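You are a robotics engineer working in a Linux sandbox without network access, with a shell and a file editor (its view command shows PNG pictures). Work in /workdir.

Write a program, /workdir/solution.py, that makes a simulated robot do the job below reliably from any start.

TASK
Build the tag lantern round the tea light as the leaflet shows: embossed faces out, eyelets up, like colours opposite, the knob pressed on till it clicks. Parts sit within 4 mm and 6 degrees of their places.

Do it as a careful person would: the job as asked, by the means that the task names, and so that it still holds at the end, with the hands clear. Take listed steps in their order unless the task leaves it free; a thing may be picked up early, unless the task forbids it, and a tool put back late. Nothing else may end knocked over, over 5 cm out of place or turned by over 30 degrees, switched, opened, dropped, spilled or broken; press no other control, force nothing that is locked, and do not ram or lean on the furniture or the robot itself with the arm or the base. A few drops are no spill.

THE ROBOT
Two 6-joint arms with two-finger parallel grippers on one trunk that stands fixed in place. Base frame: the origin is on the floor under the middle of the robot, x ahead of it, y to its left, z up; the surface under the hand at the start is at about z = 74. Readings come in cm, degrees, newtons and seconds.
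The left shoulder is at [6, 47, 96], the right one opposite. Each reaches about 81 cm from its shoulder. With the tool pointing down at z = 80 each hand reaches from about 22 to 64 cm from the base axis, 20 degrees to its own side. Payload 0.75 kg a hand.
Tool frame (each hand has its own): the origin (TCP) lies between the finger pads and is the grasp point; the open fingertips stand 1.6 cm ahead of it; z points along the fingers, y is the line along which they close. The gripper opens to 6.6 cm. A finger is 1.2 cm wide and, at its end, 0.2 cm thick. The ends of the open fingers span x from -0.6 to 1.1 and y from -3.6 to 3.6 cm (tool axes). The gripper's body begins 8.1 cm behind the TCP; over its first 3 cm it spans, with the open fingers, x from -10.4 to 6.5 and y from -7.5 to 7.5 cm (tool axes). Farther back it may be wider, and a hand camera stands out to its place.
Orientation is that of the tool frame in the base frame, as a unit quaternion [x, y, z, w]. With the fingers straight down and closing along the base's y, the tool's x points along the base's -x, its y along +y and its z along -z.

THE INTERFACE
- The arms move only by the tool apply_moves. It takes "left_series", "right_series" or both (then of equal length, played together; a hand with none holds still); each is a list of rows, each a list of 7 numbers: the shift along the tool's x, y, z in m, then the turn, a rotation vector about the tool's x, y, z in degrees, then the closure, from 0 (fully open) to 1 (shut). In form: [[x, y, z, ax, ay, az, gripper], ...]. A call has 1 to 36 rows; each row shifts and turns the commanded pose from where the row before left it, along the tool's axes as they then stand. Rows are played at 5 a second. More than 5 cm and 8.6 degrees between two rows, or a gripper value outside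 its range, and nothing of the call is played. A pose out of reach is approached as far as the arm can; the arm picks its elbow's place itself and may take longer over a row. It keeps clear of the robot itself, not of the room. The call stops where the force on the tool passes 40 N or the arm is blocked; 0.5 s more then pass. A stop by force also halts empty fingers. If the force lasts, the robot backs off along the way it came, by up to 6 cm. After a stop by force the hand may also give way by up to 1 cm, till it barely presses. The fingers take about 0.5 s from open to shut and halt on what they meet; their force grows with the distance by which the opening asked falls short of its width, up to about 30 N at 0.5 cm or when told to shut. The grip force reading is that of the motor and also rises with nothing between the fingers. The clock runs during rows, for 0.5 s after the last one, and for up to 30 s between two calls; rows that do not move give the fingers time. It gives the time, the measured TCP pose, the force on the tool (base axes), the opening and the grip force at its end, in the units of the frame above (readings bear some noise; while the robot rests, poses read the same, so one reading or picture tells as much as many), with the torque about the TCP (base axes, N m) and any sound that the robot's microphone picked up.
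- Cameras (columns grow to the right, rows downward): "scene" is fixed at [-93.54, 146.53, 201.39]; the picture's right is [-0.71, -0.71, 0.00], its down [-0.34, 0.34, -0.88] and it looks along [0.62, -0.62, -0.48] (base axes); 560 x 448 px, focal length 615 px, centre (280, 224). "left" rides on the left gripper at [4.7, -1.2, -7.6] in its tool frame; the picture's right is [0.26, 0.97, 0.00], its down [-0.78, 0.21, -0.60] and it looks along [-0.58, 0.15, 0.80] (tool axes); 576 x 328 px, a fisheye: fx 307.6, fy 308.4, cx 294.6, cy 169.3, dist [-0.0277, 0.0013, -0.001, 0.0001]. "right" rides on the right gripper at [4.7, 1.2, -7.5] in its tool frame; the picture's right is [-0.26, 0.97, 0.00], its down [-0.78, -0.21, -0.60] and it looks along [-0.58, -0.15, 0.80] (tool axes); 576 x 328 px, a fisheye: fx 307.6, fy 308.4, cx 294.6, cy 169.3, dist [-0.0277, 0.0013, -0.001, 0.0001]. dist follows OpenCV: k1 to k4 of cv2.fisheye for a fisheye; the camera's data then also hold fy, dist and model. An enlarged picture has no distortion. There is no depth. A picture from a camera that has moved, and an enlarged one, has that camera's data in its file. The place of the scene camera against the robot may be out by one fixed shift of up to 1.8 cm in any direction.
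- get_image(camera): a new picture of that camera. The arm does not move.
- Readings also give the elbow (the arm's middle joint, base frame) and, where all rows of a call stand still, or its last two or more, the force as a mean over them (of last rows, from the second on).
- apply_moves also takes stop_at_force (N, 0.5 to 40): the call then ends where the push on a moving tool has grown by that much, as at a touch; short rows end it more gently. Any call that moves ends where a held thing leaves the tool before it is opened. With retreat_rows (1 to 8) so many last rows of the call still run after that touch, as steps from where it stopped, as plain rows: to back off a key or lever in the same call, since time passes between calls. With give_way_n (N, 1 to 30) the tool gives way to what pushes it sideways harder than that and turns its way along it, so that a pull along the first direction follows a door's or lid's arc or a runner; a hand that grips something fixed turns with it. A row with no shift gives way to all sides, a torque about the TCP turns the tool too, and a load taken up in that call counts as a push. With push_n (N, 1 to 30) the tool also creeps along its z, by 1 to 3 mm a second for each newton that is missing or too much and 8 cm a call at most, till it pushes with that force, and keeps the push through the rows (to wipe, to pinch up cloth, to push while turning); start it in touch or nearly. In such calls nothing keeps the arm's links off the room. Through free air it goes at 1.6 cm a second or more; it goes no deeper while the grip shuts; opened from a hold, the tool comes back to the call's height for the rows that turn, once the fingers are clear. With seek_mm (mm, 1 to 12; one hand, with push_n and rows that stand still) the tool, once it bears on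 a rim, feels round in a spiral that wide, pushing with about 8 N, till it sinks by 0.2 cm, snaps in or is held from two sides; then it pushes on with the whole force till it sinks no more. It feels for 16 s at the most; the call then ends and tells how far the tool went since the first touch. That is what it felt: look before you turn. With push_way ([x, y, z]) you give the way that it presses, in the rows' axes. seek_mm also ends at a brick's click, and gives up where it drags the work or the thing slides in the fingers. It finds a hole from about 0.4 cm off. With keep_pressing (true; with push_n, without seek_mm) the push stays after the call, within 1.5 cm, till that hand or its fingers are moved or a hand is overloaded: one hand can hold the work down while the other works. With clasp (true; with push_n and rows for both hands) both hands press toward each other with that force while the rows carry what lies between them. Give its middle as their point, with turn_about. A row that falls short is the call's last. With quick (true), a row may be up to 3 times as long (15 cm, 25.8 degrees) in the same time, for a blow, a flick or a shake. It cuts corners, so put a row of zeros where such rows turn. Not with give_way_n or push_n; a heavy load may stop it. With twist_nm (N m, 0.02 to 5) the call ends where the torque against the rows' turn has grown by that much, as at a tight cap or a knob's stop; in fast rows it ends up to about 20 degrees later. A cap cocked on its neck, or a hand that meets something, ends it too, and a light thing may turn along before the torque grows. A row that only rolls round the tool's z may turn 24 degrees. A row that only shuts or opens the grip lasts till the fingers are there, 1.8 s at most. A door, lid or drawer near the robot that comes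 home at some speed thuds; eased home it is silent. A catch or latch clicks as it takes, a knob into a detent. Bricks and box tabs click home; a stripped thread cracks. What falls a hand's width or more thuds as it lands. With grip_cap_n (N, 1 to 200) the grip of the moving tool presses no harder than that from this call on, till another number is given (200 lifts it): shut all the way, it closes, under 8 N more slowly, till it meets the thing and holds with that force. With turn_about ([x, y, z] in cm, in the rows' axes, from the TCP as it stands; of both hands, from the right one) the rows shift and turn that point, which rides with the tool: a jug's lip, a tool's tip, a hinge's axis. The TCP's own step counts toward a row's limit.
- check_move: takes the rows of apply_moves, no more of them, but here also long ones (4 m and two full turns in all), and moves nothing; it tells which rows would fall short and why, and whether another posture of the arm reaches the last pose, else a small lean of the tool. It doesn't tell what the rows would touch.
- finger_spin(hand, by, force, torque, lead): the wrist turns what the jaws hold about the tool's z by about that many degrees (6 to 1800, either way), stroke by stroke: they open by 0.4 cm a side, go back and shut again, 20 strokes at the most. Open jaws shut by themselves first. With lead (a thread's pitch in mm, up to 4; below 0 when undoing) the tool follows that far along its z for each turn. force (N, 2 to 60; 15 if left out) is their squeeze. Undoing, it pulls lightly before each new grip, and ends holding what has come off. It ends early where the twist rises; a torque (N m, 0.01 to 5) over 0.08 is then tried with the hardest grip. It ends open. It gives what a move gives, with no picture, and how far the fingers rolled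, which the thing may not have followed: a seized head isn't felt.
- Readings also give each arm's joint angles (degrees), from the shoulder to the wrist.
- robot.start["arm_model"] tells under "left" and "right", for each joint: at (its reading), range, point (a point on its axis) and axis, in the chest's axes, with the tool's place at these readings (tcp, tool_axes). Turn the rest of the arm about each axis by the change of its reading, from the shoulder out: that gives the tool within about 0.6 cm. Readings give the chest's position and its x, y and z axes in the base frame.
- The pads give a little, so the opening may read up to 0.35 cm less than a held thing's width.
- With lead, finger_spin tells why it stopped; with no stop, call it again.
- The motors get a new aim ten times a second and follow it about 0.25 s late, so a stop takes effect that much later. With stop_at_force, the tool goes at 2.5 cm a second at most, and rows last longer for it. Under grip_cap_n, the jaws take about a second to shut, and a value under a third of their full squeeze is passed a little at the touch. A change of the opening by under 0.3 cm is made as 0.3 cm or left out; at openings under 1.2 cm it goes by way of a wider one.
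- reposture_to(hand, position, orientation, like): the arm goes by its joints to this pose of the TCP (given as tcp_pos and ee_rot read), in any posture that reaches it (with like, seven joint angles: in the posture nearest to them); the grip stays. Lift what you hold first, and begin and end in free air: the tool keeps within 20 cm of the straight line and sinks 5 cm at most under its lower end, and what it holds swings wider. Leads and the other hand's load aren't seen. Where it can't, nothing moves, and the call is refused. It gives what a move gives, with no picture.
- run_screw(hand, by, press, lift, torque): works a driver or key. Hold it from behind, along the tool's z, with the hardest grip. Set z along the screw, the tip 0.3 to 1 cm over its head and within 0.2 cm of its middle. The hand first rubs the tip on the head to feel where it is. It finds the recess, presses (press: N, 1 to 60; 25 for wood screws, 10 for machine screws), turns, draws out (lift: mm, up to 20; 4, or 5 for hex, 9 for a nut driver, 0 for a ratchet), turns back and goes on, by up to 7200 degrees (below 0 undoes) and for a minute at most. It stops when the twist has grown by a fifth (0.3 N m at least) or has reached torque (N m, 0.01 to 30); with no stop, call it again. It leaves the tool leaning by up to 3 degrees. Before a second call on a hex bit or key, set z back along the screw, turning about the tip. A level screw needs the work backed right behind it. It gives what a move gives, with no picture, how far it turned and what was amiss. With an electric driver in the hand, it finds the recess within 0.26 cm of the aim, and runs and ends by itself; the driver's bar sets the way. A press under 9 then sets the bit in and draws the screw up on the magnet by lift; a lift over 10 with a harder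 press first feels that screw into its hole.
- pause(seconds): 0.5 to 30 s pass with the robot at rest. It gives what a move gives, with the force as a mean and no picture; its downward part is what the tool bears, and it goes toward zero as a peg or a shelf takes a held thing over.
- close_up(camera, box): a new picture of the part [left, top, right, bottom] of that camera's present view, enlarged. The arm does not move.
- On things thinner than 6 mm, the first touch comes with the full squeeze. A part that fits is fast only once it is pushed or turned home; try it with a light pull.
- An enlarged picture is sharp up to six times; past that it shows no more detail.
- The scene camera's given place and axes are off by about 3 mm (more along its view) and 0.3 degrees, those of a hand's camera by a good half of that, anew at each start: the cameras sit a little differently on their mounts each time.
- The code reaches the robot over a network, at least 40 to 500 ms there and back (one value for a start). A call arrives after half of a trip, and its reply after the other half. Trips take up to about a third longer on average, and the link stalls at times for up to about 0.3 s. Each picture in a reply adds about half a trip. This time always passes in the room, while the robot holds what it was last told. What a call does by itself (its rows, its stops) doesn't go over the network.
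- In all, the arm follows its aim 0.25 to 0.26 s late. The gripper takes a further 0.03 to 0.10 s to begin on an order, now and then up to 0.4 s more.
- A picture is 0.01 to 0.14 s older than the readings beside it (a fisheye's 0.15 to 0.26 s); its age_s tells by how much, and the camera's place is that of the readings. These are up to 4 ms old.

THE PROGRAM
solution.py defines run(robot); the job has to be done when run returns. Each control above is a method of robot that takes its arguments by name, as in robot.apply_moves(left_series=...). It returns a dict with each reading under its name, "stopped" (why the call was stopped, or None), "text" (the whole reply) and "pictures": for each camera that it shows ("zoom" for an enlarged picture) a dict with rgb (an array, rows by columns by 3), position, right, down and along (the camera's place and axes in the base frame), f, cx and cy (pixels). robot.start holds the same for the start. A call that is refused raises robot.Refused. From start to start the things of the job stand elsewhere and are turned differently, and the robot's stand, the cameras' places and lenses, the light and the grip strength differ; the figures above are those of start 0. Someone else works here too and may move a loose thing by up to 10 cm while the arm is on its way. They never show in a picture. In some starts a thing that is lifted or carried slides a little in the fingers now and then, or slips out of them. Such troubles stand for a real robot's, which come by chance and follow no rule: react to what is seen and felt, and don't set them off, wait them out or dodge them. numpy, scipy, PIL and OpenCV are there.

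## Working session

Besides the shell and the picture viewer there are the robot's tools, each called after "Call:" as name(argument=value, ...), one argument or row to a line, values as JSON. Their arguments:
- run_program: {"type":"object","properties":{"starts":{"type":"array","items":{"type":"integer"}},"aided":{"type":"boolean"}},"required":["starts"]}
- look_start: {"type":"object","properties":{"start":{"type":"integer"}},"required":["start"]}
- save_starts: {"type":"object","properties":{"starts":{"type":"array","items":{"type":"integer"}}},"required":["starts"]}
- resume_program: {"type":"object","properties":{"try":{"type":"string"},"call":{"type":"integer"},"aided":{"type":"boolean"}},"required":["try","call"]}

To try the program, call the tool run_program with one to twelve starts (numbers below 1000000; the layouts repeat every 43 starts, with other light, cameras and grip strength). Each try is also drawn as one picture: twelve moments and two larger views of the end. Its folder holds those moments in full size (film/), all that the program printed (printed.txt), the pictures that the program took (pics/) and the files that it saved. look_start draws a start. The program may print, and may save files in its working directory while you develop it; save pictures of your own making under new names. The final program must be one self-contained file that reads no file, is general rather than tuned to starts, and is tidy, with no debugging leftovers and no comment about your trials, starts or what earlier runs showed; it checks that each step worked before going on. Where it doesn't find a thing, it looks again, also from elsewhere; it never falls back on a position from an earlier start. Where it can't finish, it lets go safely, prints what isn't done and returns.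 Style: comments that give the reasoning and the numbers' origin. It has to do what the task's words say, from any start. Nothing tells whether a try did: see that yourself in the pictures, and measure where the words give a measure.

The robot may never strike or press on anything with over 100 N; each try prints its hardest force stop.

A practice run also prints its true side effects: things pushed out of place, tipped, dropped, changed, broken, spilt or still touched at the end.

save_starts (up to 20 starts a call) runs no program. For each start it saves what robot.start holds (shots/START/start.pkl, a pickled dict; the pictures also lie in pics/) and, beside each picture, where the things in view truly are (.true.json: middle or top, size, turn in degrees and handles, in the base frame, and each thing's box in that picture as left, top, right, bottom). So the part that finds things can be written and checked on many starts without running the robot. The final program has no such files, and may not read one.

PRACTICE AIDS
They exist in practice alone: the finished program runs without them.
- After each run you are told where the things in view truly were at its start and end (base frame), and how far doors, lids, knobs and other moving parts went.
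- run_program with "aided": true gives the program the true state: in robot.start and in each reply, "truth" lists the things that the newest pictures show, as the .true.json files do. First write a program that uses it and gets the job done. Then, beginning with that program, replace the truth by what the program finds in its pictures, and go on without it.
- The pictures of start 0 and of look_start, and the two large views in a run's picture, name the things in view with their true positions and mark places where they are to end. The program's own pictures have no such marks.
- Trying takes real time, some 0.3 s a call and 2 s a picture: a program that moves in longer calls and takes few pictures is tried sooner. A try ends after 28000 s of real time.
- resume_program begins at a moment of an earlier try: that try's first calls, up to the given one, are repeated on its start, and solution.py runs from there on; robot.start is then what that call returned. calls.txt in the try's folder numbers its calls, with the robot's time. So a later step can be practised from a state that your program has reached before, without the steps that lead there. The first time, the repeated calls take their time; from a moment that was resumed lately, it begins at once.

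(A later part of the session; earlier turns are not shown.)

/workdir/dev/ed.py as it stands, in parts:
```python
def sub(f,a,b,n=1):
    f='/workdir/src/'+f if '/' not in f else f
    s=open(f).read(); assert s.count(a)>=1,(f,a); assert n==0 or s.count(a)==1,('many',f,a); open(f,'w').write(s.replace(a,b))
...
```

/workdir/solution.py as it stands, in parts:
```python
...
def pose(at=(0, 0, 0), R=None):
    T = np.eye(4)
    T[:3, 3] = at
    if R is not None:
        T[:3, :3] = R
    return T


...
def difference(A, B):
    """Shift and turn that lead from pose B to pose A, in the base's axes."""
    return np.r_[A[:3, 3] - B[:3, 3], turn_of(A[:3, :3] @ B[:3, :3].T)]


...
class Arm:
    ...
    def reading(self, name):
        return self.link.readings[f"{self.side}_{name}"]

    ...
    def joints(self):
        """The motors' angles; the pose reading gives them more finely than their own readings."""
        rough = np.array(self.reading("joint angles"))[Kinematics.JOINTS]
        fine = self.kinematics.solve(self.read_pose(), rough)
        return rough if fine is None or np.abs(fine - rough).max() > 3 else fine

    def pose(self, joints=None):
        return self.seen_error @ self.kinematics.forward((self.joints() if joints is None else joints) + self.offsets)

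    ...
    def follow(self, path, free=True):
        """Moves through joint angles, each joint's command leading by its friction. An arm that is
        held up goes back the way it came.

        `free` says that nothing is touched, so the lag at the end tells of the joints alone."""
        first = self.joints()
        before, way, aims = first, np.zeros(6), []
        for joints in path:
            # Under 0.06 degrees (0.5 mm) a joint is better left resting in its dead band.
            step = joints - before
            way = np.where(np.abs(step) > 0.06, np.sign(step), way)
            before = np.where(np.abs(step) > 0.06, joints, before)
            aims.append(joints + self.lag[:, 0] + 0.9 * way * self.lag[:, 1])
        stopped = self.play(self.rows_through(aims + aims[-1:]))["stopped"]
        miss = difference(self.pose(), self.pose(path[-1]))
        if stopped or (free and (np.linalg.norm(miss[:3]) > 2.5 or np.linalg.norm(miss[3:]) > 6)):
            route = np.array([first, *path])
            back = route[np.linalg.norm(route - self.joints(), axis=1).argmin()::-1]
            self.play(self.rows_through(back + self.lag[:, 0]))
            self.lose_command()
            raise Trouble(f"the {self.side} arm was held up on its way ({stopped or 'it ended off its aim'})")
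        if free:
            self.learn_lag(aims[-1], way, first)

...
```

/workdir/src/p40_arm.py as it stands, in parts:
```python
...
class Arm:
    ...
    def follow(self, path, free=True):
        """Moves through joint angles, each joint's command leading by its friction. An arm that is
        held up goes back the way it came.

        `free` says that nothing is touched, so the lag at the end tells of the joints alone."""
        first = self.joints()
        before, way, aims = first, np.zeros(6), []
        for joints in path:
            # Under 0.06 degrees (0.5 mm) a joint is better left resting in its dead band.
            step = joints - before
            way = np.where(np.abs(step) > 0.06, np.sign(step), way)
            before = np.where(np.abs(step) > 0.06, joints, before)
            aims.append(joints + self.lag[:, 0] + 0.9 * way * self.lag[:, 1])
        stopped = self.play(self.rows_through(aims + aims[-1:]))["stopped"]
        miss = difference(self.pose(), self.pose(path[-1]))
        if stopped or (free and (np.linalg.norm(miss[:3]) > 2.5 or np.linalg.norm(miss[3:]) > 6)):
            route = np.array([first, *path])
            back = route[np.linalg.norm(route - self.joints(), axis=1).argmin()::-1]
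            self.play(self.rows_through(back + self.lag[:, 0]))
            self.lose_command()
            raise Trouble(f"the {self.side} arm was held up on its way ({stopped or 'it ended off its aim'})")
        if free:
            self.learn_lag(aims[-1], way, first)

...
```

View /workdir/chk/last_071.png

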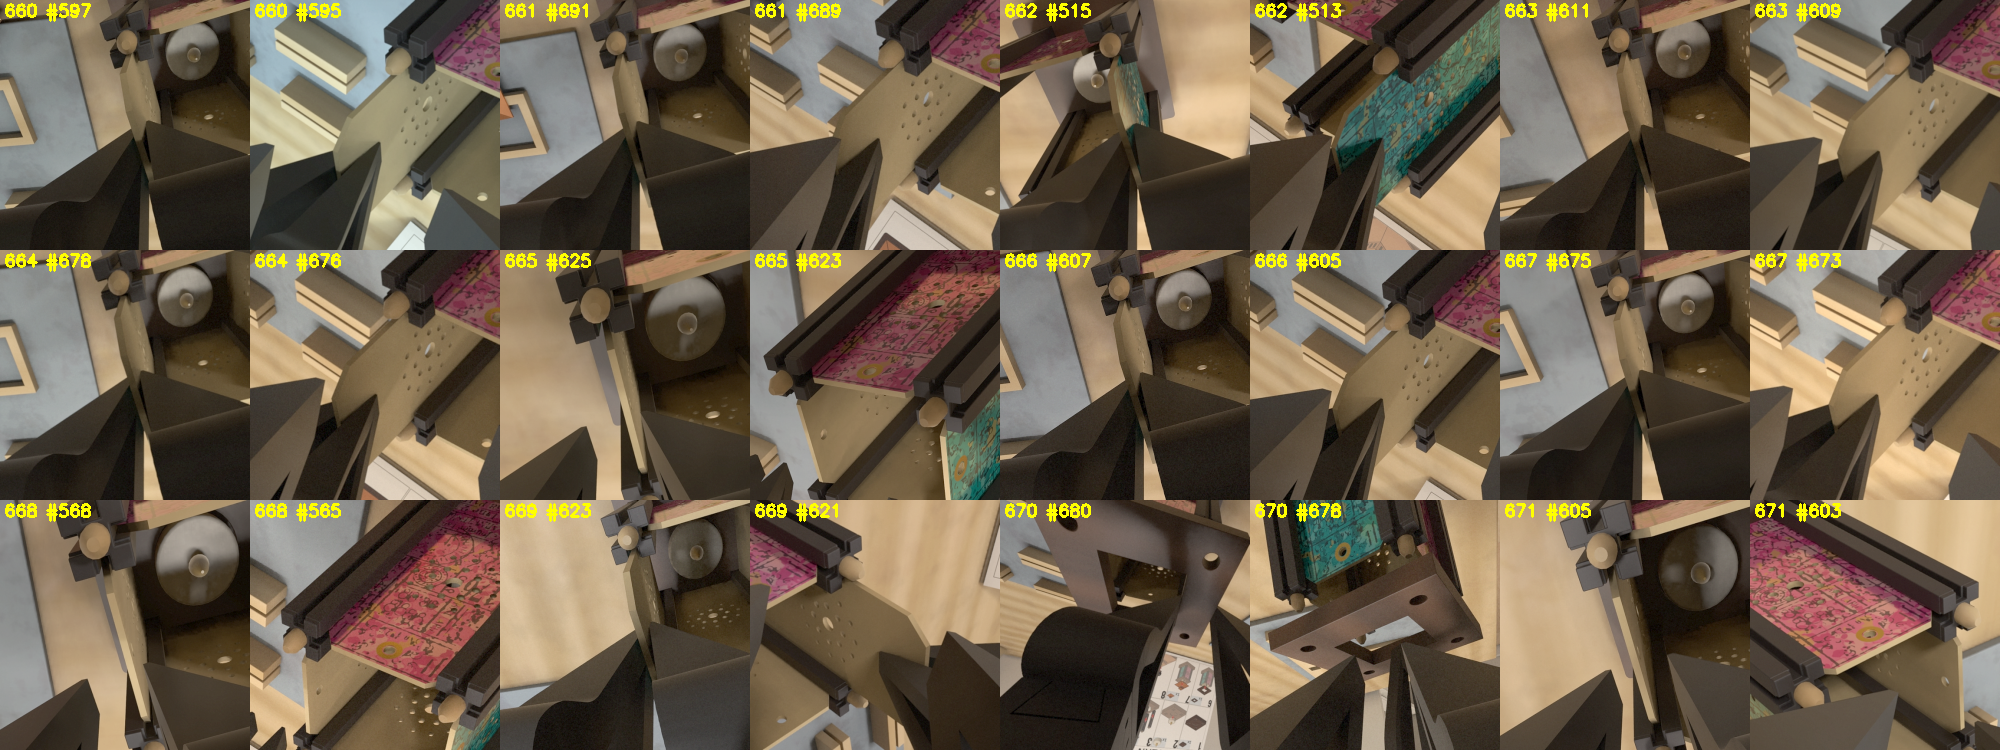

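Call:
run_program(
  starts=[672,673,674,675,676,677,678,679,680,681,682,683],
)

```text
start 672: the program ran to its end; ended at 1511 s after 852 calls; force stops 0; side effects: none; picture: runs/074_start672/film.png
truly, at the start (base frame, cm): lantern foot middle [40.5, -0.3, 75.1], turned -148.0 degrees; battery tea light middle [36.8, 15.9, 76.6], turned -101.0 degrees; grooved post middle [53.4, 34.0, 81.5], turned -86.0 degrees; grooved post middle [53.8, 28.1, 81.5], turned -86.0 degrees; grooved post middle [54.3, 22.1, 81.5], turned -86.0 degrees; grooved post middle [54.8, 16.1, 81.5], turned -86.0 degrees; pink pierced tag middle [46.1, -22.7, 80.2], turned -89.0 degrees; teal pierced tag middle [46.2, -33.7, 80.2], turned -89.0 degrees; pink pierced tag middle [52.2, -33.7, 80.2], turned -89.0 degrees; teal pierced tag middle [52.1, -22.7, 80.2], turned -89.0 degrees; lantern top frame middle [42.3, 34.7, 75.8], turned 10.0 degrees; copper roof middle [31.9, -14.0, 77.1], turned -59.0 degrees; roof knob middle [47.9, -43.2, 75.1], turned -122.0 degrees; lantern tag board middle [42.2, -28.3, 75.5], turned -89.0 degrees; inking leaflet middle [68.0, 91.0, 85.3], turned -90.0 degrees
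truly, at the end (base frame, cm): lantern foot middle [35.0, -5.9, 75.1], turned -170.0 degrees; battery tea light middle [35.1, -5.9, 77.5], turned 170.0 degrees; grooved post middle [31.4, -3.3, 81.3], turned -170.0 degrees; grooved post middle [37.6, -2.2, 81.3], turned -170.0 degrees; grooved post middle [32.4, -9.5, 81.3], turned -170.0 degrees; grooved post middle [38.7, -8.4, 81.3], turned -170.0 degrees; teal pierced tag middle [35.6, -8.9, 81.6], turned 10.0 degrees; pink pierced tag middle [32.0, -6.4, 81.6], turned -80.0 degrees; teal pierced tag middle [34.5, -2.7, 81.6], turned -170.0 degrees; lantern top frame middle [35.1, -5.9, 87.7], turned 10.0 degrees; copper roof middle [35.1, -5.9, 90.0], turned 10.0 degrees; roof knob middle [35.1, -5.9, 92.9], turned -143.0 degrees; lantern tag board middle [42.0, -28.3, 75.5], turned -90.0 degrees; lantern post board middle [45.5, 24.5, 75.1], turned -85.0 degrees
roof: the roof has slipped out of the fingers; trying again
The lantern is built.

start 673: the program ran to its end; ended at 1145 s after 766 calls; force stops 0; side effects: none; picture: runs/074_start673/film.png
truly, at the start (base frame, cm): lantern foot middle [48.1, 2.7, 75.1], turned 140.0 degrees; battery tea light middle [44.3, 21.6, 76.6], turned -73.0 degrees; grooved post middle [53.5, 35.5, 81.5], turned -90.0 degrees; grooved post middle [53.5, 29.5, 81.5], turned -90.0 degrees; grooved post middle [53.5, 23.5, 81.5], turned -90.0 degrees; grooved post middle [53.5, 17.5, 81.5], turned -90.0 degrees; pink pierced tag middle [46.1, -20.8, 80.2], turned -79.0 degrees; teal pierced tag middle [48.2, -31.6, 80.2], turned -79.0 degrees; pink pierced tag middle [54.1, -30.5, 80.2], turned -79.0 degrees; teal pierced tag middle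 [52.0, -19.7, 80.2], turned -79.0 degrees; lantern top frame middle [42.6, 32.1, 76.1], turned 59.0 degrees; copper roof middle [35.7, -14.6, 77.4], turned 137.0 degrees; roof knob middle [49.9, -38.5, 75.9], turned -44.0 degrees; lantern post board middle [45.0, 26.5, 75.1], turned -90.0 degrees; lantern tag board middle [43.2, -26.9, 75.5], turned -79.0 degrees
truly, at the end (base frame, cm): lantern foot middle [35.2, -7.2, 75.1], turned 100.0 degrees; grooved post middle [31.5, -4.6, 81.3], turned 10.0 degrees; grooved post middle [37.8, -3.5, 81.3], turned -171.0 degrees; grooved post middle [32.6, -10.8, 81.3], turned -170.0 degrees; grooved post middle [38.8, -9.8, 81.3], turned -170.0 degrees; teal pierced tag middle [35.7, -10.3, 81.6], turned 10.0 degrees; pink pierced tag middle [32.0, -7.7, 81.6], turned -81.0 degrees; teal pierced tag middle [34.7, -4.0, 81.6], turned -170.0 degrees; lantern top frame middle [35.2, -7.2, 87.7], turned -80.0 degrees; copper roof middle [35.3, -7.3, 90.0], turned 99.0 degrees; roof knob middle [35.3, -7.3, 92.9], turned -62.0 degrees; lantern post board middle [44.9, 26.5, 75.1], turned -90.0 degrees; lantern tag board middle [43.0, -27.0, 75.5], turned -79.0 degrees
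The lantern is built.

start 674: the program ran to its end; ended at 1254 s after 737 calls; force stops 0; side effects: none; picture: runs/074_start674/film.png
truly, at the start (base frame, cm): lantern foot middle [39.1, -8.3, 75.1], turned -149.0 degrees; battery tea light middle [44.4, 2.9, 76.6], turned 143.0 degrees; grooved post middle [55.0, 25.2, 81.5], turned -85.0 degrees; grooved post middle [55.6, 19.2, 81.5], turned -85.0 degrees; grooved post middle [56.1, 13.2, 81.5], turned -85.0 degrees; grooved post middle [56.6, 7.3, 81.5], turned -85.0 degrees; pink pierced tag middle [47.4, -31.3, 80.2], turned -87.0 degrees; teal pierced tag middle [48.1, -42.2, 80.2], turned -87.0 degrees; pink pierced tag middle [54.1, -41.9, 80.2], turned -87.0 degrees; teal pierced tag middle [53.4, -30.9, 80.2], turned -87.0 degrees; lantern top frame middle [41.1, 26.8, 75.8], turned 16.0 degrees; copper roof middle [32.4, -26.5, 77.5], turned -178.0 degrees; roof knob middle [38.4, -52.9, 75.1], turned 154.0 degrees; lantern tag board middle [43.8, -37.0, 75.5], turned -87.0 degrees; inking leaflet middle [68.1, 81.0, 85.3], turned -90.0 degrees
truly, at the end (base frame, cm): lantern foot middle [34.7, -6.0, 75.1], turned -171.0 degrees; grooved post middle [31.0, -3.4, 81.3], turned -170.0 degrees; grooved post middle [37.2, -2.4, 81.3], turned -171.0 degrees; grooved post middle [32.1, -9.7, 81.3], turned -171.0 degrees; grooved post middle [38.3, -8.6, 81.3], turned -171.0 degrees; pink pierced tag middle [35.2, -9.1, 81.6], turned 9.0 degrees; pink pierced tag middle [34.2, -2.9, 81.6], turned -171.0 degrees; teal pierced tag middle [31.6, -6.6, 81.6], turned -81.0 degrees; lantern top frame middle [34.7, -6.0, 87.7], turned 10.0 degrees; copper roof middle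 [34.7, -6.0, 90.0], turned -80.0 degrees; roof knob middle [34.7, -6.0, 92.9], turned 46.0 degrees; lantern tag board middle [43.6, -37.0, 75.5], turned -87.0 degrees; lantern post board middle [47.0, 15.6, 75.1], turned -84.0 degrees
The lantern is built.

start 675: the program ran to its end; ended at 1358 s after 866 calls; force stops 0; side effects: none; picture: runs/074_start675/film.png
truly, at the start (base frame, cm): lantern foot middle [47.4, -0.1, 75.1], turned 140.0 degrees; battery tea light middle [46.4, 14.7, 76.6], turned 146.0 degrees; grooved post middle [56.6, 35.4, 81.5], turned -91.0 degrees; grooved post middle [56.4, 29.4, 81.5], turned -91.0 degrees; grooved post middle [56.3, 23.4, 81.5], turned -91.0 degrees; grooved post middle [56.1, 17.4, 81.5], turned -91.0 degrees; pink pierced tag middle [47.8, -20.3, 80.2], turned -86.0 degrees; teal pierced tag middle [48.5, -31.3, 80.2], turned -86.0 degrees; pink pierced tag middle [54.5, -30.9, 80.2], turned -86.0 degrees; teal pierced tag middle [53.8, -19.9, 80.2], turned -86.0 degrees; lantern top frame middle [42.4, 28.6, 76.1], turned 90.0 degrees; copper roof middle [30.3, -34.3, 77.2], turned 47.0 degrees; roof knob middle [47.6, -43.4, 75.1], turned 46.0 degrees; lantern tag board middle [44.1, -26.0, 75.5], turned -86.0 degrees; inking leaflet middle [68.1, 91.0, 85.3], turned -90.0 degrees
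truly, at the end (base frame, cm): lantern foot middle [34.0, -5.1, 75.1], turned 100.0 degrees; grooved post middle [30.4, -2.5, 81.3], turned -170.0 degrees; grooved post middle [36.6, -1.5, 81.3], turned -170.0 degrees; grooved post middle [31.5, -8.8, 81.3], turned -170.0 degrees; grooved post middle [37.7, -7.7, 81.3], turned -170.0 degrees; teal pierced tag middle [34.6, -8.3, 81.6], turned 11.0 degrees; pink pierced tag middle [30.9, -5.7, 81.6], turned -81.0 degrees; teal pierced tag middle [33.5, -2.0, 81.6], turned -170.0 degrees; lantern top frame middle [34.1, -5.1, 87.7], turned 100.0 degrees; copper roof middle [34.1, -5.1, 90.0], turned 11.0 degrees; roof knob middle [34.1, -5.1, 92.9], turned 11.0 degrees; lantern tag board middle [43.9, -26.0, 75.5], turned -86.0 degrees; lantern post board middle [47.6, 26.7, 75.1], turned -91.0 degrees
The lantern is built.

start 676: the program ran to its end; ended at 1073 s after 694 calls; force stops 0; side effects: none; picture: runs/074_start676/film.png
truly, at the start (base frame, cm): lantern foot middle [42.6, -4.4, 75.1], turned -9.0 degrees; battery tea light middle [33.3, 14.9, 76.3], turned 134.0 degrees; grooved post middle [56.3, 32.2, 81.5], turned -107.0 degrees; grooved post middle [54.6, 26.5, 81.5], turned -107.0 degrees; grooved post middle [52.8, 20.8, 81.5], turned -107.0 degrees; grooved post middle [51.0, 15.0, 81.5], turned -107.0 degrees; pink pierced tag middle [49.0, -23.0, 80.2], turned -90.0 degrees; teal pierced tag middle [49.0, -34.0, 80.2], turned -90.0 degrees; pink pierced tag middle [55.0, -34.0, 80.2], turned -90.0 degrees; teal pierced tag middle [55.0, -23.0, 80.2], turned -90.0 degrees; lantern top frame middle [43.0, 38.3, 76.0], turned 151.0 degrees; copper roof middle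 [31.2, -20.7, 77.3], turned 32.0 degrees; roof knob middle [50.3, -40.1, 75.9], turned 178.0 degrees; lantern tag board middle [45.0, -28.5, 75.5], turned -90.0 degrees; lantern post board middle [45.6, 26.1, 75.1], turned -107.0 degrees
truly, at the end (base frame, cm): lantern foot middle [35.7, -5.4, 75.1], turned 11.0 degrees; battery tea light middle [35.8, -5.4, 77.5], turned 135.0 degrees; grooved post middle [32.0, -2.9, 81.3], turned -169.0 degrees; grooved post middle [38.2, -1.7, 81.3], turned -169.0 degrees; grooved post middle [33.1, -9.1, 81.3], turned -170.0 degrees; grooved post middle [39.4, -7.9, 81.3], turned -169.0 degrees; teal pierced tag middle [36.3, -8.5, 81.6], turned 11.0 degrees; pink pierced tag middle [32.5, -6.0, 81.6], turned -79.0 degrees; teal pierced tag middle [35.1, -2.3, 81.6], turned -169.0 degrees; lantern top frame middle [35.7, -5.4, 87.7], turned 101.0 degrees; copper roof middle [35.7, -5.4, 90.0], turned 12.0 degrees; roof knob middle [35.7, -5.4, 92.9], turned -48.0 degrees; lantern tag board middle [44.8, -28.5, 75.5], turned -90.0 degrees; lantern post board middle [45.2, 26.0, 75.1], turned -108.0 degrees
foot: the foot isn't where it should be; looking again
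The lantern is built.

start 677: the program ran to its end; ended at 1078 s after 719 calls; force stops 0; side effects: none; picture: runs/074_start677/film.png
truly, at the start (base frame, cm): lantern foot middle [39.0, -8.6, 75.1], turned -64.0 degrees; battery tea light middle [40.8, 19.5, 76.6], turned -94.0 degrees; grooved post middle [56.6, 30.5, 81.5], turned -91.0 degrees; grooved post middle [56.5, 24.5, 81.5], turned -91.0 degrees; grooved post middle [56.4, 18.5, 81.5], turned -91.0 degrees; grooved post middle [56.2, 12.5, 81.5], turned -91.0 degrees; pink pierced tag middle [47.4, -27.9, 80.2], turned -84.0 degrees; teal pierced tag middle [48.5, -38.8, 80.2], turned -84.0 degrees; pink pierced tag middle [54.5, -38.2, 80.2], turned -84.0 degrees; teal pierced tag middle [53.4, -27.3, 80.2], turned -84.0 degrees; lantern top frame middle [46.1, 36.5, 75.4], turned -116.0 degrees; copper roof middle [40.2, -22.4, 77.4], turned -162.0 degrees; roof knob middle [51.7, -43.0, 75.9], turned 145.0 degrees; lantern tag board middle [44.0, -33.7, 75.5], turned -84.0 degrees; lantern post board middle [47.9, 21.7, 75.1], turned -91.0 degrees; lantern leaflet middle [73.9, -3.9, 87.3], turned -93.0 degrees
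truly, at the end (base frame, cm): lantern foot middle [35.2, -5.8, 75.1], turned -77.0 degrees; grooved post middle [31.4, -3.4, 81.3], turned -166.0 degrees; grooved post middle [37.6, -2.0, 81.3], turned -167.0 degrees; grooved post middle [32.9, -9.6, 81.3], turned -167.0 degrees; grooved post middle [39.0, -8.2, 81.3], turned -167.0 degrees; pink pierced tag middle [36.0, -8.9, 81.6], turned 12.0 degrees; pink pierced tag middle [34.6, -2.7, 81.6], turned -167.0 degrees; teal pierced tag middle [32.2, -6.6, 81.6], turned -77.0 degrees; lantern top frame middle [35.3, -5.8, 87.7], turned -167.0 degrees; copper roof middle [35.4, -5.8, 90.0], turned -167.0 degrees; roof knob middle [35.4, -5.8, 92.9], turned -171.0 degrees; lantern tag board middle [43.5, -33.8, 75.5], turned -85.0 degrees; lantern post board middle [47.5, 21.6, 75.1], turned -92.0 degrees
The lantern is built.

start 678: the program ran to its end; ended at 1179 s after 787 calls; force stops 0; side effects: none; picture: runs/074_start678/film.png
truly, at the start (base frame, cm): lantern foot middle [37.4, -1.1, 75.1], turned -10.0 degrees; battery tea light middle [30.2, 21.2, 76.6], turned -158.0 degrees; grooved post middle [49.5, 35.2, 81.5], turned -88.0 degrees; grooved post middle [49.7, 29.2, 81.5], turned -88.0 degrees; grooved post middle [50.0, 23.2, 81.5], turned -88.0 degrees; grooved post middle [50.2, 17.2, 81.5], turned -88.0 degrees; pink pierced tag middle [44.2, -21.3, 80.2], turned -88.0 degrees; teal pierced tag middle [44.6, -32.3, 80.2], turned -88.0 degrees; pink pierced tag middle [50.6, -32.1, 80.2], turned -88.0 degrees; teal pierced tag middle [50.2, -21.1, 80.2], turned -88.0 degrees; lantern top frame middle [36.9, 34.8, 76.0], turned -94.0 degrees; copper roof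 middle [30.1, -16.3, 77.5], turned -85.0 degrees; roof knob middle [46.3, -37.7, 75.9], turned -8.0 degrees; lantern tag board middle [40.4, -26.9, 75.5], turned -88.0 degrees; lantern post board middle [41.3, 25.9, 75.1], turned -88.0 degrees
truly, at the end (base frame, cm): lantern foot middle [34.9, -5.1, 75.1], turned 9.0 degrees; battery tea light middle [34.9, -5.2, 77.5], turned -67.0 degrees; grooved post middle [31.3, -2.5, 81.3], turned -171.0 degrees; grooved post middle [37.5, -1.5, 81.3], turned -171.0 degrees; grooved post middle [32.2, -8.7, 81.3], turned -171.0 degrees; grooved post middle [38.5, -7.7, 81.3], turned -171.0 degrees; teal pierced tag middle [35.4, -8.3, 81.6], turned 8.0 degrees; pink pierced tag middle [31.8, -5.5, 81.6], turned -81.0 degrees; teal pierced tag middle [34.4, -2.0, 81.6], turned -171.0 degrees; lantern top frame middle [34.9, -5.1, 87.7], turned -81.0 degrees; copper roof middle [34.9, -5.2, 90.0], turned -81.0 degrees; roof knob middle [34.9, -5.2, 92.9], turned 124.0 degrees; lantern tag board middle [40.1, -27.0, 75.5], turned -88.0 degrees; lantern post board middle [41.1, 25.7, 75.1], turned -88.0 degrees
The lantern is built.

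start 679: the program ran to its end; ended at 1318 s after 776 calls; force stops 0; side effects: none; picture: runs/074_start679/film.png
truly, at the start (base frame, cm): lantern foot middle [39.5, -2.6, 75.1], turned -34.0 degrees; battery tea light middle [41.4, 20.3, 76.6], turned 13.0 degrees; grooved post middle [56.3, 32.2, 81.5], turned -91.0 degrees; grooved post middle [56.2, 26.2, 81.5], turned -91.0 degrees; grooved post middle [56.1, 20.2, 81.5], turned -91.0 degrees; grooved post middle [56.0, 14.2, 81.5], turned -91.0 degrees; pink pierced tag middle [48.9, -21.0, 80.2], turned -96.0 degrees; teal pierced tag middle [47.8, -31.9, 80.2], turned -96.0 degrees; pink pierced tag middle [53.7, -32.5, 80.2], turned -96.0 degrees; teal pierced tag middle [54.9, -21.6, 80.2], turned -96.0 degrees; lantern top frame middle [44.8, 31.1, 76.1], turned 72.0 degrees; copper roof middle [35.3, -37.8, 77.4], turned -170.0 degrees; roof knob middle [43.8, -42.7, 75.1], turned 100.0 degrees; lantern tag board middle [44.4, -26.1, 75.5], turned -96.0 degrees; lantern post board middle [47.7, 23.4, 75.1], turned -91.0 degrees
truly, at the end (base frame, cm): lantern foot middle [35.2, -4.8, 75.1], turned 9.0 degrees; grooved post middle [31.6, -2.2, 81.3], turned -171.0 degrees; grooved post middle [37.8, -1.2, 81.3], turned -171.0 degrees; grooved post middle [32.6, -8.4, 81.3], turned -171.0 degrees; grooved post middle [38.8, -7.4, 81.3], turned -171.0 degrees; pink pierced tag middle [32.1, -5.2, 81.6], turned -81.0 degrees; teal pierced tag middle [35.7, -7.9, 81.6], turned 9.0 degrees; lantern top frame middle [35.3, -4.7, 87.7], turned -171.0 degrees; copper roof middle [35.3, -4.8, 90.0], turned -81.0 degrees; roof knob middle [35.3, -4.8, 92.9], turned 135.0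 degrees; lantern tag board middle [43.8, -26.1, 75.5], turned -95.0 degrees; lantern post board middle [47.3, 23.3, 75.1], turned -91.0 degrees
The lantern is built.

start 680: the program ran to its end; ended at 1653 s after 1021 calls; force stops 0; side effects: none; picture: runs/074_start680/film.png
truly, at the start (base frame, cm): lantern foot middle [53.0, 1.7, 75.1], turned -7.0 degrees; battery tea light middle [48.5, 21.5, 76.6], turned -44.0 degrees; grooved post middle [56.1, 32.9, 81.5], turned -96.0 degrees; grooved post middle [55.5, 27.0, 81.5], turned -96.0 degrees; grooved post middle [54.9, 21.0, 81.5], turned -96.0 degrees; grooved post middle [54.3, 15.0, 81.5], turned -96.0 degrees; pink pierced tag middle [48.0, -20.2, 80.2], turned -91.0 degrees; teal pierced tag middle [47.9, -31.2, 80.2], turned -91.0 degrees; pink pierced tag middle [53.9, -31.3, 80.2], turned -91.0 degrees; teal pierced tag middle [54.0, -20.3, 80.2], turned -91.0 degrees; lantern top frame middle [46.0, 31.7, 76.1], turned -24.0 degrees; copper roof middle [34.7, -15.2, 77.5], turned 159.0 degrees; roof knob middle [48.4, -37.1, 75.9], turned 85.0 degrees; lantern tag board middle [44.0, -25.7, 75.5], turned -91.0 degrees; lantern post board middle [46.7, 24.8, 75.1], turned -96.0 degrees; lantern leaflet middle [75.8, 6.1, 87.3], turned -96.0 degrees
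truly, at the end (base frame, cm): lantern foot middle [35.2, -5.2, 75.1], turned 8.0 degrees; grooved post middle [31.6, -2.5, 81.3], turned -172.0 degrees; grooved post middle [37.9, -1.6, 81.3], turned -172.0 degrees; grooved post middle [32.5, -8.8, 81.3], turned -171.0 degrees; grooved post middle [38.8, -7.8, 81.3], turned -171.0 degrees; teal pierced tag middle [34.8, -2.0, 81.6], turned -171.0 degrees; pink pierced tag middle [32.0, -5.6, 81.6], turned -81.0 degrees; teal pierced tag middle [35.6, -8.3, 81.6], turned 8.0 degrees; lantern top frame middle [35.3, -5.2, 87.7], turned -172.0 degrees; copper roof middle [35.2, -5.3, 90.0], turned -172.0 degrees; roof knob middle [35.2, -5.3, 92.9], turned 114.0 degrees; lantern tag board middle [43.5, -25.7, 75.5], turned -90.0 degrees; lantern post board middle [46.5, 24.7, 75.1], turned -96.0 degrees
roof: the roof has slipped out of the fingers; trying again
roof: the roof has slipped out of the fingers; trying again
roof: the roof isn't where it should be; trying again
roof: the roof isn't where it should be; trying again
The lantern is built.

start 681: the program ran to its end; ended at 1142 s after 767 calls; force stops 0; side effects: none; picture: runs/074_start681/film.png
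truly, at the start (base frame, cm): lantern foot middle [39.0, -2.7, 75.1], turned -20.0 degrees; battery tea light middle [41.7, 14.6, 76.6], turned 79.0 degrees; grooved post middle [52.3, 35.0, 81.5], turned -90.0 degrees; grooved post middle [52.3, 29.0, 81.5], turned -90.0 degrees; grooved post middle [52.3, 23.0, 81.5], turned -90.0 degrees; grooved post middle [52.3, 17.0, 81.5], turned -90.0 degrees; pink pierced tag middle [49.5, -21.6, 80.2], turned -92.0 degrees; teal pierced tag middle [49.2, -32.6, 80.2], turned -92.0 degrees; pink pierced tag middle [55.2, -32.7, 80.2], turned -92.0 degrees; teal pierced tag middle [55.5, -21.8, 80.2], turned -92.0 degrees; lantern top frame middle [44.7, 31.6, 75.9], turned -82.0 degrees; copper roof middle [33.0, -18.6, 77.4], turned 165.0 degrees; roof knob middle [48.8, -38.5, 75.9], turned 88.0 degrees; lantern tag board middle [45.4, -27.0, 75.5], turned -92.0 degrees; lantern post board middle [43.8, 26.0, 75.1], turned -90.0 degrees
truly, at the end (base frame, cm): lantern foot middle [34.9, -4.8, 75.1], turned 11.0 degrees; grooved post middle [31.2, -2.3, 81.3], turned -169.0 degrees; grooved post middle [37.4, -1.1, 81.3], turned -169.0 degrees; grooved post middle [32.4, -8.5, 81.3], turned -169.0 degrees; grooved post middle [38.6, -7.3, 81.3], turned -169.0 degrees; teal pierced tag middle [35.4, -7.9, 81.6], turned 11.0 degrees; pink pierced tag middle [31.8, -5.4, 81.6], turned -79.0 degrees; teal pierced tag middle [34.3, -1.7, 81.6], turned -169.0 degrees; lantern top frame middle [34.9, -4.8, 87.7], turned -169.0 degrees; copper roof middle [34.9, -4.8, 90.0], turned -170.0 degrees; roof knob middle [34.9, -4.8, 92.9], turned 128.0 degrees; lantern tag board middle [45.2, -27.0, 75.5], turned -92.0 degrees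; lantern post board middle [43.6, 25.9, 75.1], turned -90.0 degrees
The lantern is built.

start 682: the program ran to its end; ended at 1228 s after 749 calls; force stops 0; side effects: none; picture: runs/074_start682/film.png
truly, at the start (base frame, cm): lantern foot middle [52.4, -9.2, 75.1], turned 79.0 degrees; battery tea light middle [39.7, 12.3, 76.6], turned -19.0 degrees; grooved post middle [56.5, 29.0, 81.5], turned -92.0 degrees; grooved post middle [56.3, 23.0, 81.5], turned -92.0 degrees; grooved post middle [56.1, 17.0, 81.5], turned -92.0 degrees; grooved post middle [55.9, 11.0, 81.5], turned -92.0 degrees; pink pierced tag middle [49.0, -28.0, 80.2], turned -90.0 degrees; teal pierced tag middle [49.0, -39.0, 80.2], turned -90.0 degrees; pink pierced tag middle [55.0, -39.0, 80.2], turned -90.0 degrees; teal pierced tag middle [55.0, -28.0, 80.2], turned -90.0 degrees; lantern top frame middle [42.8, 32.4, 75.8], turned -25.0 degrees; copper roof middle [35.2, -22.9, 77.5], turned -55.0 degrees; roof knob middle [50.6, -44.5, 75.9], turned -36.0 degrees; lantern tag board middle [45.0, -33.5, 75.5], turned -90.0 degrees; inking leaflet middle [68.1, 86.0, 85.3], turned -90.0 degrees
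truly, at the end (base frame, cm): lantern foot middle [34.8, -5.5, 75.1], turned 100.0 degrees; grooved post middle [31.2, -3.0, 81.3], turned -170.0 degrees; grooved post middle [37.3, -1.9, 81.3], turned -170.0 degrees; grooved post middle [32.3, -9.2, 81.3], turned -170.0 degrees; grooved post middle [38.5, -8.1, 81.3], turned -170.0 degrees; teal pierced tag middle [35.4, -8.7, 81.6], turned 10.0 degrees; pink pierced tag middle [31.7, -6.1, 81.6], turned -80.0 degrees; teal pierced tag middle [34.3, -2.5, 81.6], turned -170.0 degrees; lantern top frame middle [34.8, -5.5, 87.7], turned -80.0 degrees; copper roof middle [34.9, -5.5, 90.0], turned -80.0 degrees; roof knob middle [34.9, -5.5, 92.9], turned 43.0 degrees; lantern tag board middle [45.0, -33.5, 75.5], turned -90.0 degrees; lantern post board middle [47.4, 20.3, 75.1], turned -92.0 degrees
roof: the left arm was held up on its way (it ended off its aim); trying again
The lantern is built.

start 683: the program ran to its end; ended at 1107 s after 713 calls; force stops 0; side effects: none; picture: runs/074_start683/film.png
truly, at the start (base frame, cm): lantern foot middle [52.3, -1.5, 75.1], turned -61.0 degrees; battery tea light middle [48.0, 12.1, 76.3], turned -74.0 degrees; grooved post middle [54.8, 35.2, 81.5], turned -91.0 degrees; grooved post middle [54.7, 29.2, 81.5], turned -91.0 degrees; grooved post middle [54.6, 23.2, 81.5], turned -91.0 degrees; grooved post middle [54.5, 17.2, 81.5], turned -91.0 degrees; pink pierced tag middle [48.3, -20.9, 80.2], turned -93.0 degrees; teal pierced tag middle [47.8, -31.9, 80.2], turned -93.0 degrees; pink pierced tag middle [53.8, -32.2, 80.2], turned -93.0 degrees; teal pierced tag middle [54.3, -21.2, 80.2], turned -93.0 degrees; lantern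 top frame middle [41.6, 40.8, 75.4], turned -174.0 degrees; copper roof middle [32.5, -38.4, 77.4], turned 163.0 degrees; roof knob middle [48.5, -37.9, 75.9], turned 59.0 degrees; lantern tag board middle [44.0, -26.2, 75.5], turned -93.0 degrees; lantern post board middle [46.2, 26.3, 75.1], turned -91.0 degrees
truly, at the end (base frame, cm): lantern foot middle [35.4, -5.5, 75.1], turned -79.0 degrees; battery tea light middle [35.5, -5.6, 77.5], turned -62.0 degrees; grooved post middle [31.7, -3.0, 81.3], turned -169.0 degrees; grooved post middle [37.9, -1.8, 81.3], turned -169.0 degrees; grooved post middle [32.9, -9.2, 81.3], turned -169.0 degrees; grooved post middle [39.1, -8.0, 81.3], turned -169.0 degrees; teal pierced tag middle [36.1, -8.6, 81.6], turned 11.0 degrees; pink pierced tag middle [32.4, -6.1, 81.6], turned -79.0 degrees; teal pierced tag middle [34.9, -2.4, 81.6], turned -169.0 degrees; lantern top frame middle [35.4, -5.5, 87.7], turned 10.0 degrees; copper roof middle [35.4, -5.6, 90.0], turned -170.0 degrees; roof knob middle [35.4, -5.6, 92.9], turned 72.0 degrees; lantern tag board middle [43.9, -26.2, 75.5], turned -93.0 degrees; lantern post board middle [46.0, 26.1, 75.1], turned -91.0 degrees
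The lantern is built.
```

View /workdir/runs/074_start680/film.png

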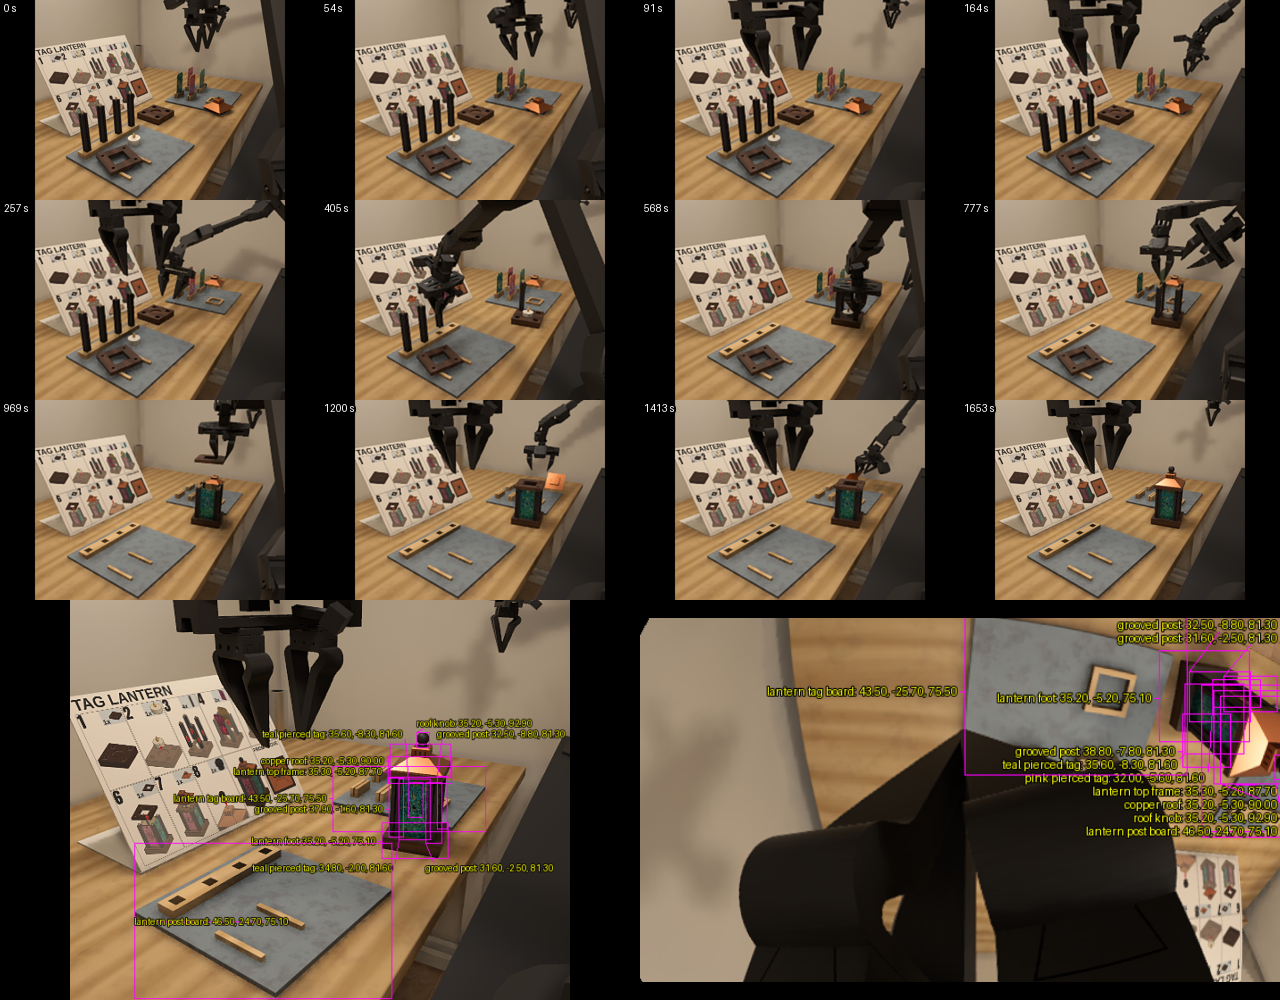

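```bash
cd /workdir && python - <<'EOF'
s=open('solution_074.py').read()
old="""        miss = difference(self.pose(), self.pose(path[-1]))
"""
new=old+"""        if free and (np.linalg.norm(miss[:3]) > 1.3 or np.linalg.norm(miss[3:]) > 3.5):
            print("MISS", self.side, self.link.readings.get("time_s"), np.round(self.pose()[:3, 3] - self.pose(path[-1])[:3, 3], 1), np.round(np.linalg.norm(miss[3:]), 1),
                  "at", np.round(self.pose()[:3, 3]), "dq", np.round(self.joints() - path[-1], 1), "q", np.round(path[-1]),
                  "lag", np.round(self.lag[:, 0], 1), "F", self.reading("contact_force"))
"""
assert old in s
open('solution.py','w').write(s.replace(old,new))
EOF
sed -n 960,974p solution_074.py; sed -n 786,800p solution_074.py
```

```text
    def learn_lag(self, aim, way, first):
        """One Kalman step for each joint that has moved the way it was led."""
        now = self.joints()
        travelled = np.abs(now - first).sum()
        for i, noise in enumerate((0.06, 0.08, 0.08, 0.4, 0.2, 0.4)):
            P = self.lag_doubt[i] + np.diag([1e-3, 1e-4]) * (0.2 + travelled / 5)
            if way[i]:
                h = np.array([1.0, way[i]])
                gain = P @ h / (h @ P @ h + noise ** 2)
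                self.lag[i] += gain * (aim[i] - now[i] - h @ self.lag[i])
                self.lag[i, 1] = np.clip(self.lag[i, 1], 0, 1.2)
                P = P - np.outer(gain, h @ P)
            self.lag_doubt[i] = P

    def line(self, *poses, step=2.0, free=True):

class Link:
    """The robot, its latest readings, and whether it has heard something click home."""

    def __init__(self, robot):
        self.robot, self.readings, self.clicked = robot, robot.start, False

    def call(self, control, **arguments):
        try:
            reply = getattr(self.robot, control)(**arguments)
        except self.robot.Refused as refusal:
            raise Trouble(f"{control} was refused: {refusal}") from refusal
        if "time_s" in reply:
            self.readings = reply
        if "out of reach" in reply["text"]:  # such a call isn't stopped, but it ends somewhere else
```

Call:
run_program(
  starts=[666,682],
)

```text
start 666: the program ran to its end; ended at 1159 s after 709 calls; force stops 0; side effects: none; picture: runs/075_start666/film.png
truly, at the start (base frame, cm): lantern foot middle [45.7, -6.9, 75.1], turned 159.0 degrees; battery tea light middle [45.9, 23.5, 76.6], turned -82.0 degrees; grooved post middle [54.9, 34.9, 81.5], turned -86.0 degrees; grooved post middle [55.3, 28.9, 81.5], turned -86.0 degrees; grooved post middle [55.8, 22.9, 81.5], turned -86.0 degrees; grooved post middle [56.2, 16.9, 81.5], turned -86.0 degrees; pink pierced tag middle [49.0, -23.0, 80.2], turned -90.0 degrees; teal pierced tag middle [49.0, -34.0, 80.2], turned -90.0 degrees; pink pierced tag middle [55.0, -34.0, 80.2], turned -90.0 degrees; teal pierced tag middle [55.0, -23.0, 80.2], turned -90.0 degrees; lantern top frame middle [40.6, 34.8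, 76.1], turned -21.0 degrees; copper roof middle [31.5, -42.8, 77.1], turned 80.0 degrees; roof knob middle [39.7, -30.8, 75.9], turned -98.0 degrees; lantern tag board middle [45.0, -28.5, 75.5], turned -90.0 degrees; inking leaflet middle [68.1, 91.0, 85.3], turned -90.0 degrees
truly, at the end (base frame, cm): lantern foot middle [35.0, -5.8, 75.1], turned -171.0 degrees; battery tea light middle [35.0, -5.9, 77.5], turned -106.0 degrees; grooved post middle [31.4, -3.2, 81.3], turned -171.0 degrees; grooved post middle [37.6, -2.2, 81.3], turned -171.0 degrees; grooved post middle [32.3, -9.5, 81.3], turned -172.0 degrees; grooved post middle [38.6, -8.5, 81.3], turned -171.0 degrees; teal pierced tag middle [35.4, -8.9, 81.6], turned 9.0 degrees; pink pierced tag middle [31.9, -6.3, 81.6], turned -81.0 degrees; lantern top frame middle [35.0, -5.8, 87.7], turned -81.0 degrees; copper roof middle [35.1, -5.9, 90.0], turned 98.0 degrees; roof knob middle [35.1, -5.9, 92.9], turned -93.0 degrees; lantern tag board middle [44.5, -28.5, 75.5], turned -90.0 degrees; lantern post board middle [46.8, 25.4, 75.1], turned -86.0 degrees
MISS left 18.4 [-0.1  0.4 -1.4] 2.4 at [40.  7. 93.] dq [ 0.3  1.2  0.6 -1.5  0.2  0.4] q [ 48.  26.  77.   5.  63. -20.] lag [0. 0. 0. 0. 0. 0.] F [-4.6, 6.4, -1.2]
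foot: the foot isn't where it should be; looking again
MISS left 1008.9 [ 0.8  0.8 -1.6] 2.4 at [21. -6. 92.] dq [-0.9  1.1  0.9  0.6  0.3  0.4] q [ 94.  45.  64. -63.  83. 109.] lag [-0.6 -0.2 -0.8  1.6  0.6 -0.6] F [0.1, -0.1, 1.3]
The lantern is built.

start 682: the program ran to its end; ended at 1180 s after 691 calls; force stops 0; side effects: none; picture: runs/075_start682/film.png
truly, at the start (base frame, cm): lantern foot middle [52.4, -9.2, 75.1], turned 79.0 degrees; battery tea light middle [39.7, 12.3, 76.6], turned -19.0 degrees; grooved post middle [56.5, 29.0, 81.5], turned -92.0 degrees; grooved post middle [56.3, 23.0, 81.5], turned -92.0 degrees; grooved post middle [56.1, 17.0, 81.5], turned -92.0 degrees; grooved post middle [55.9, 11.0, 81.5], turned -92.0 degrees; pink pierced tag middle [49.0, -28.0, 80.2], turned -90.0 degrees; teal pierced tag middle [49.0, -39.0, 80.2], turned -90.0 degrees; pink pierced tag middle [55.0, -39.0, 80.2], turned -90.0 degrees; teal pierced tag middle [55.0, -28.0, 80.2], turned -90.0 degrees; lantern top frame middle [42.8, 32.4, 75.8], turned -25.0 degrees; copper roof middle [35.2, -22.9, 77.5], turned -55.0 degrees; roof knob middle [50.6, -44.5, 75.9], turned -36.0 degrees; lantern tag board middle [45.0, -33.5, 75.5], turned -90.0 degrees; inking leaflet middle [68.1, 86.0, 85.3], turned -90.0 degrees
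truly, at the end (base frame, cm): lantern foot middle [35.1, -5.7, 75.1], turned 101.0 degrees; grooved post middle [31.4, -3.2, 81.3], turned -169.0 degrees; grooved post middle [37.6, -2.0, 81.3], turned -169.0 degrees; grooved post middle [32.6, -9.4, 81.3], turned -170.0 degrees; grooved post middle [38.8, -8.2, 81.3], turned -169.0 degrees; teal pierced tag middle [35.8, -8.8, 81.6], turned 11.0 degrees; pink pierced tag middle [32.0, -6.3, 81.6], turned -79.0 degrees; teal pierced tag middle [34.6, -2.6, 81.6], turned -170.0 degrees; lantern top frame middle [35.1, -5.7, 87.7], turned -79.0 degrees; copper roof middle [35.2, -5.7, 90.0], turned -79.0 degrees; roof knob middle [35.2, -5.7, 92.9], turned 73.0 degrees; lantern tag board middle [44.8, -33.5, 75.5], turned -90.0 degrees; lantern post board middle [47.4, 20.2, 75.1], turned -92.0 degrees
MISS left 992.0 [ 0.4  0.6 -1.6] 2.0 at [21. -7. 92.] dq [-0.5  1.   1.   0.5 -0.1  0.1] q [ 93.  46.  63. -65.  86. 104.] lag [-0.4  0.  -0.1  1.  -0.1 -0.3] F [-0.8, -2.7, 1.8]
MISS left 1098.6 [ 0.5  0.5 -1.3] 1.9 at [25. -4. 96.] dq [-0.6  0.8  1.   0.1 -0.2 -0.1] q [ 89.  37.  70. -66.  83.  56.] lag [-0.5 -0.2  0.   0.9 -0.  -0.4] F [-0.9, -1.2, 2.6]
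The lantern is built.
```

```bash
cd /workdir/dev && cat > /tmp/e.py <<'EOF'
from ed import *
sub('p40_arm.py', """        if stopped or (free and (np.linalg.norm(miss[:3]) > 2.5 or np.linalg.norm(miss[3:]) > 6)):
""", """        # The sag changes with the posture, so a long move may end a further centimetre off.
        slack = 2.5 + min(1, np.abs(path[-1] - first).sum() / 200)
        if stopped or (free and (np.linalg.norm(miss[:3]) > slack or np.linalg.norm(miss[3:]) > 6)):
""")
EOF
cat ed.py; PYTHONPATH=. python /tmp/e.py; cd .. && bash dev/make.sh && diff solution_074.py solution.py; awk 'length>120' solution.py | wc -l; python -c "import solution" && cp solution.py solution_076.py; grep -c MISS solution.py
```

```text
def sub(f,a,b,n=1):
    f='/workdir/src/'+f if '/' not in f else f
    s=open(f).read(); assert s.count(a)>=1,(f,a); assert n==0 or s.count(a)==1,('many',f,a); open(f,'w').write(s.replace(a,b))
def cut(f,a,b,new):
    f='/workdir/src/'+f; s=open(f).read(); i=s.index(a); j=s.index(b,i) if b else len(s); open(f,'w').write(s[:i]+new+s[j:])
2533 solution.py
951c951,953
<         if stopped or (free and (np.linalg.norm(miss[:3]) > 2.5 or np.linalg.norm(miss[3:]) > 6)):
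---
>         # The sag changes with the posture, so a long move may end a further centimetre off.
>         slack = 2.5 + min(1, np.abs(path[-1] - first).sum() / 200)
>         if stopped or (free and (np.linalg.norm(miss[:3]) > slack or np.linalg.norm(miss[3:]) > 6)):
0
0
```

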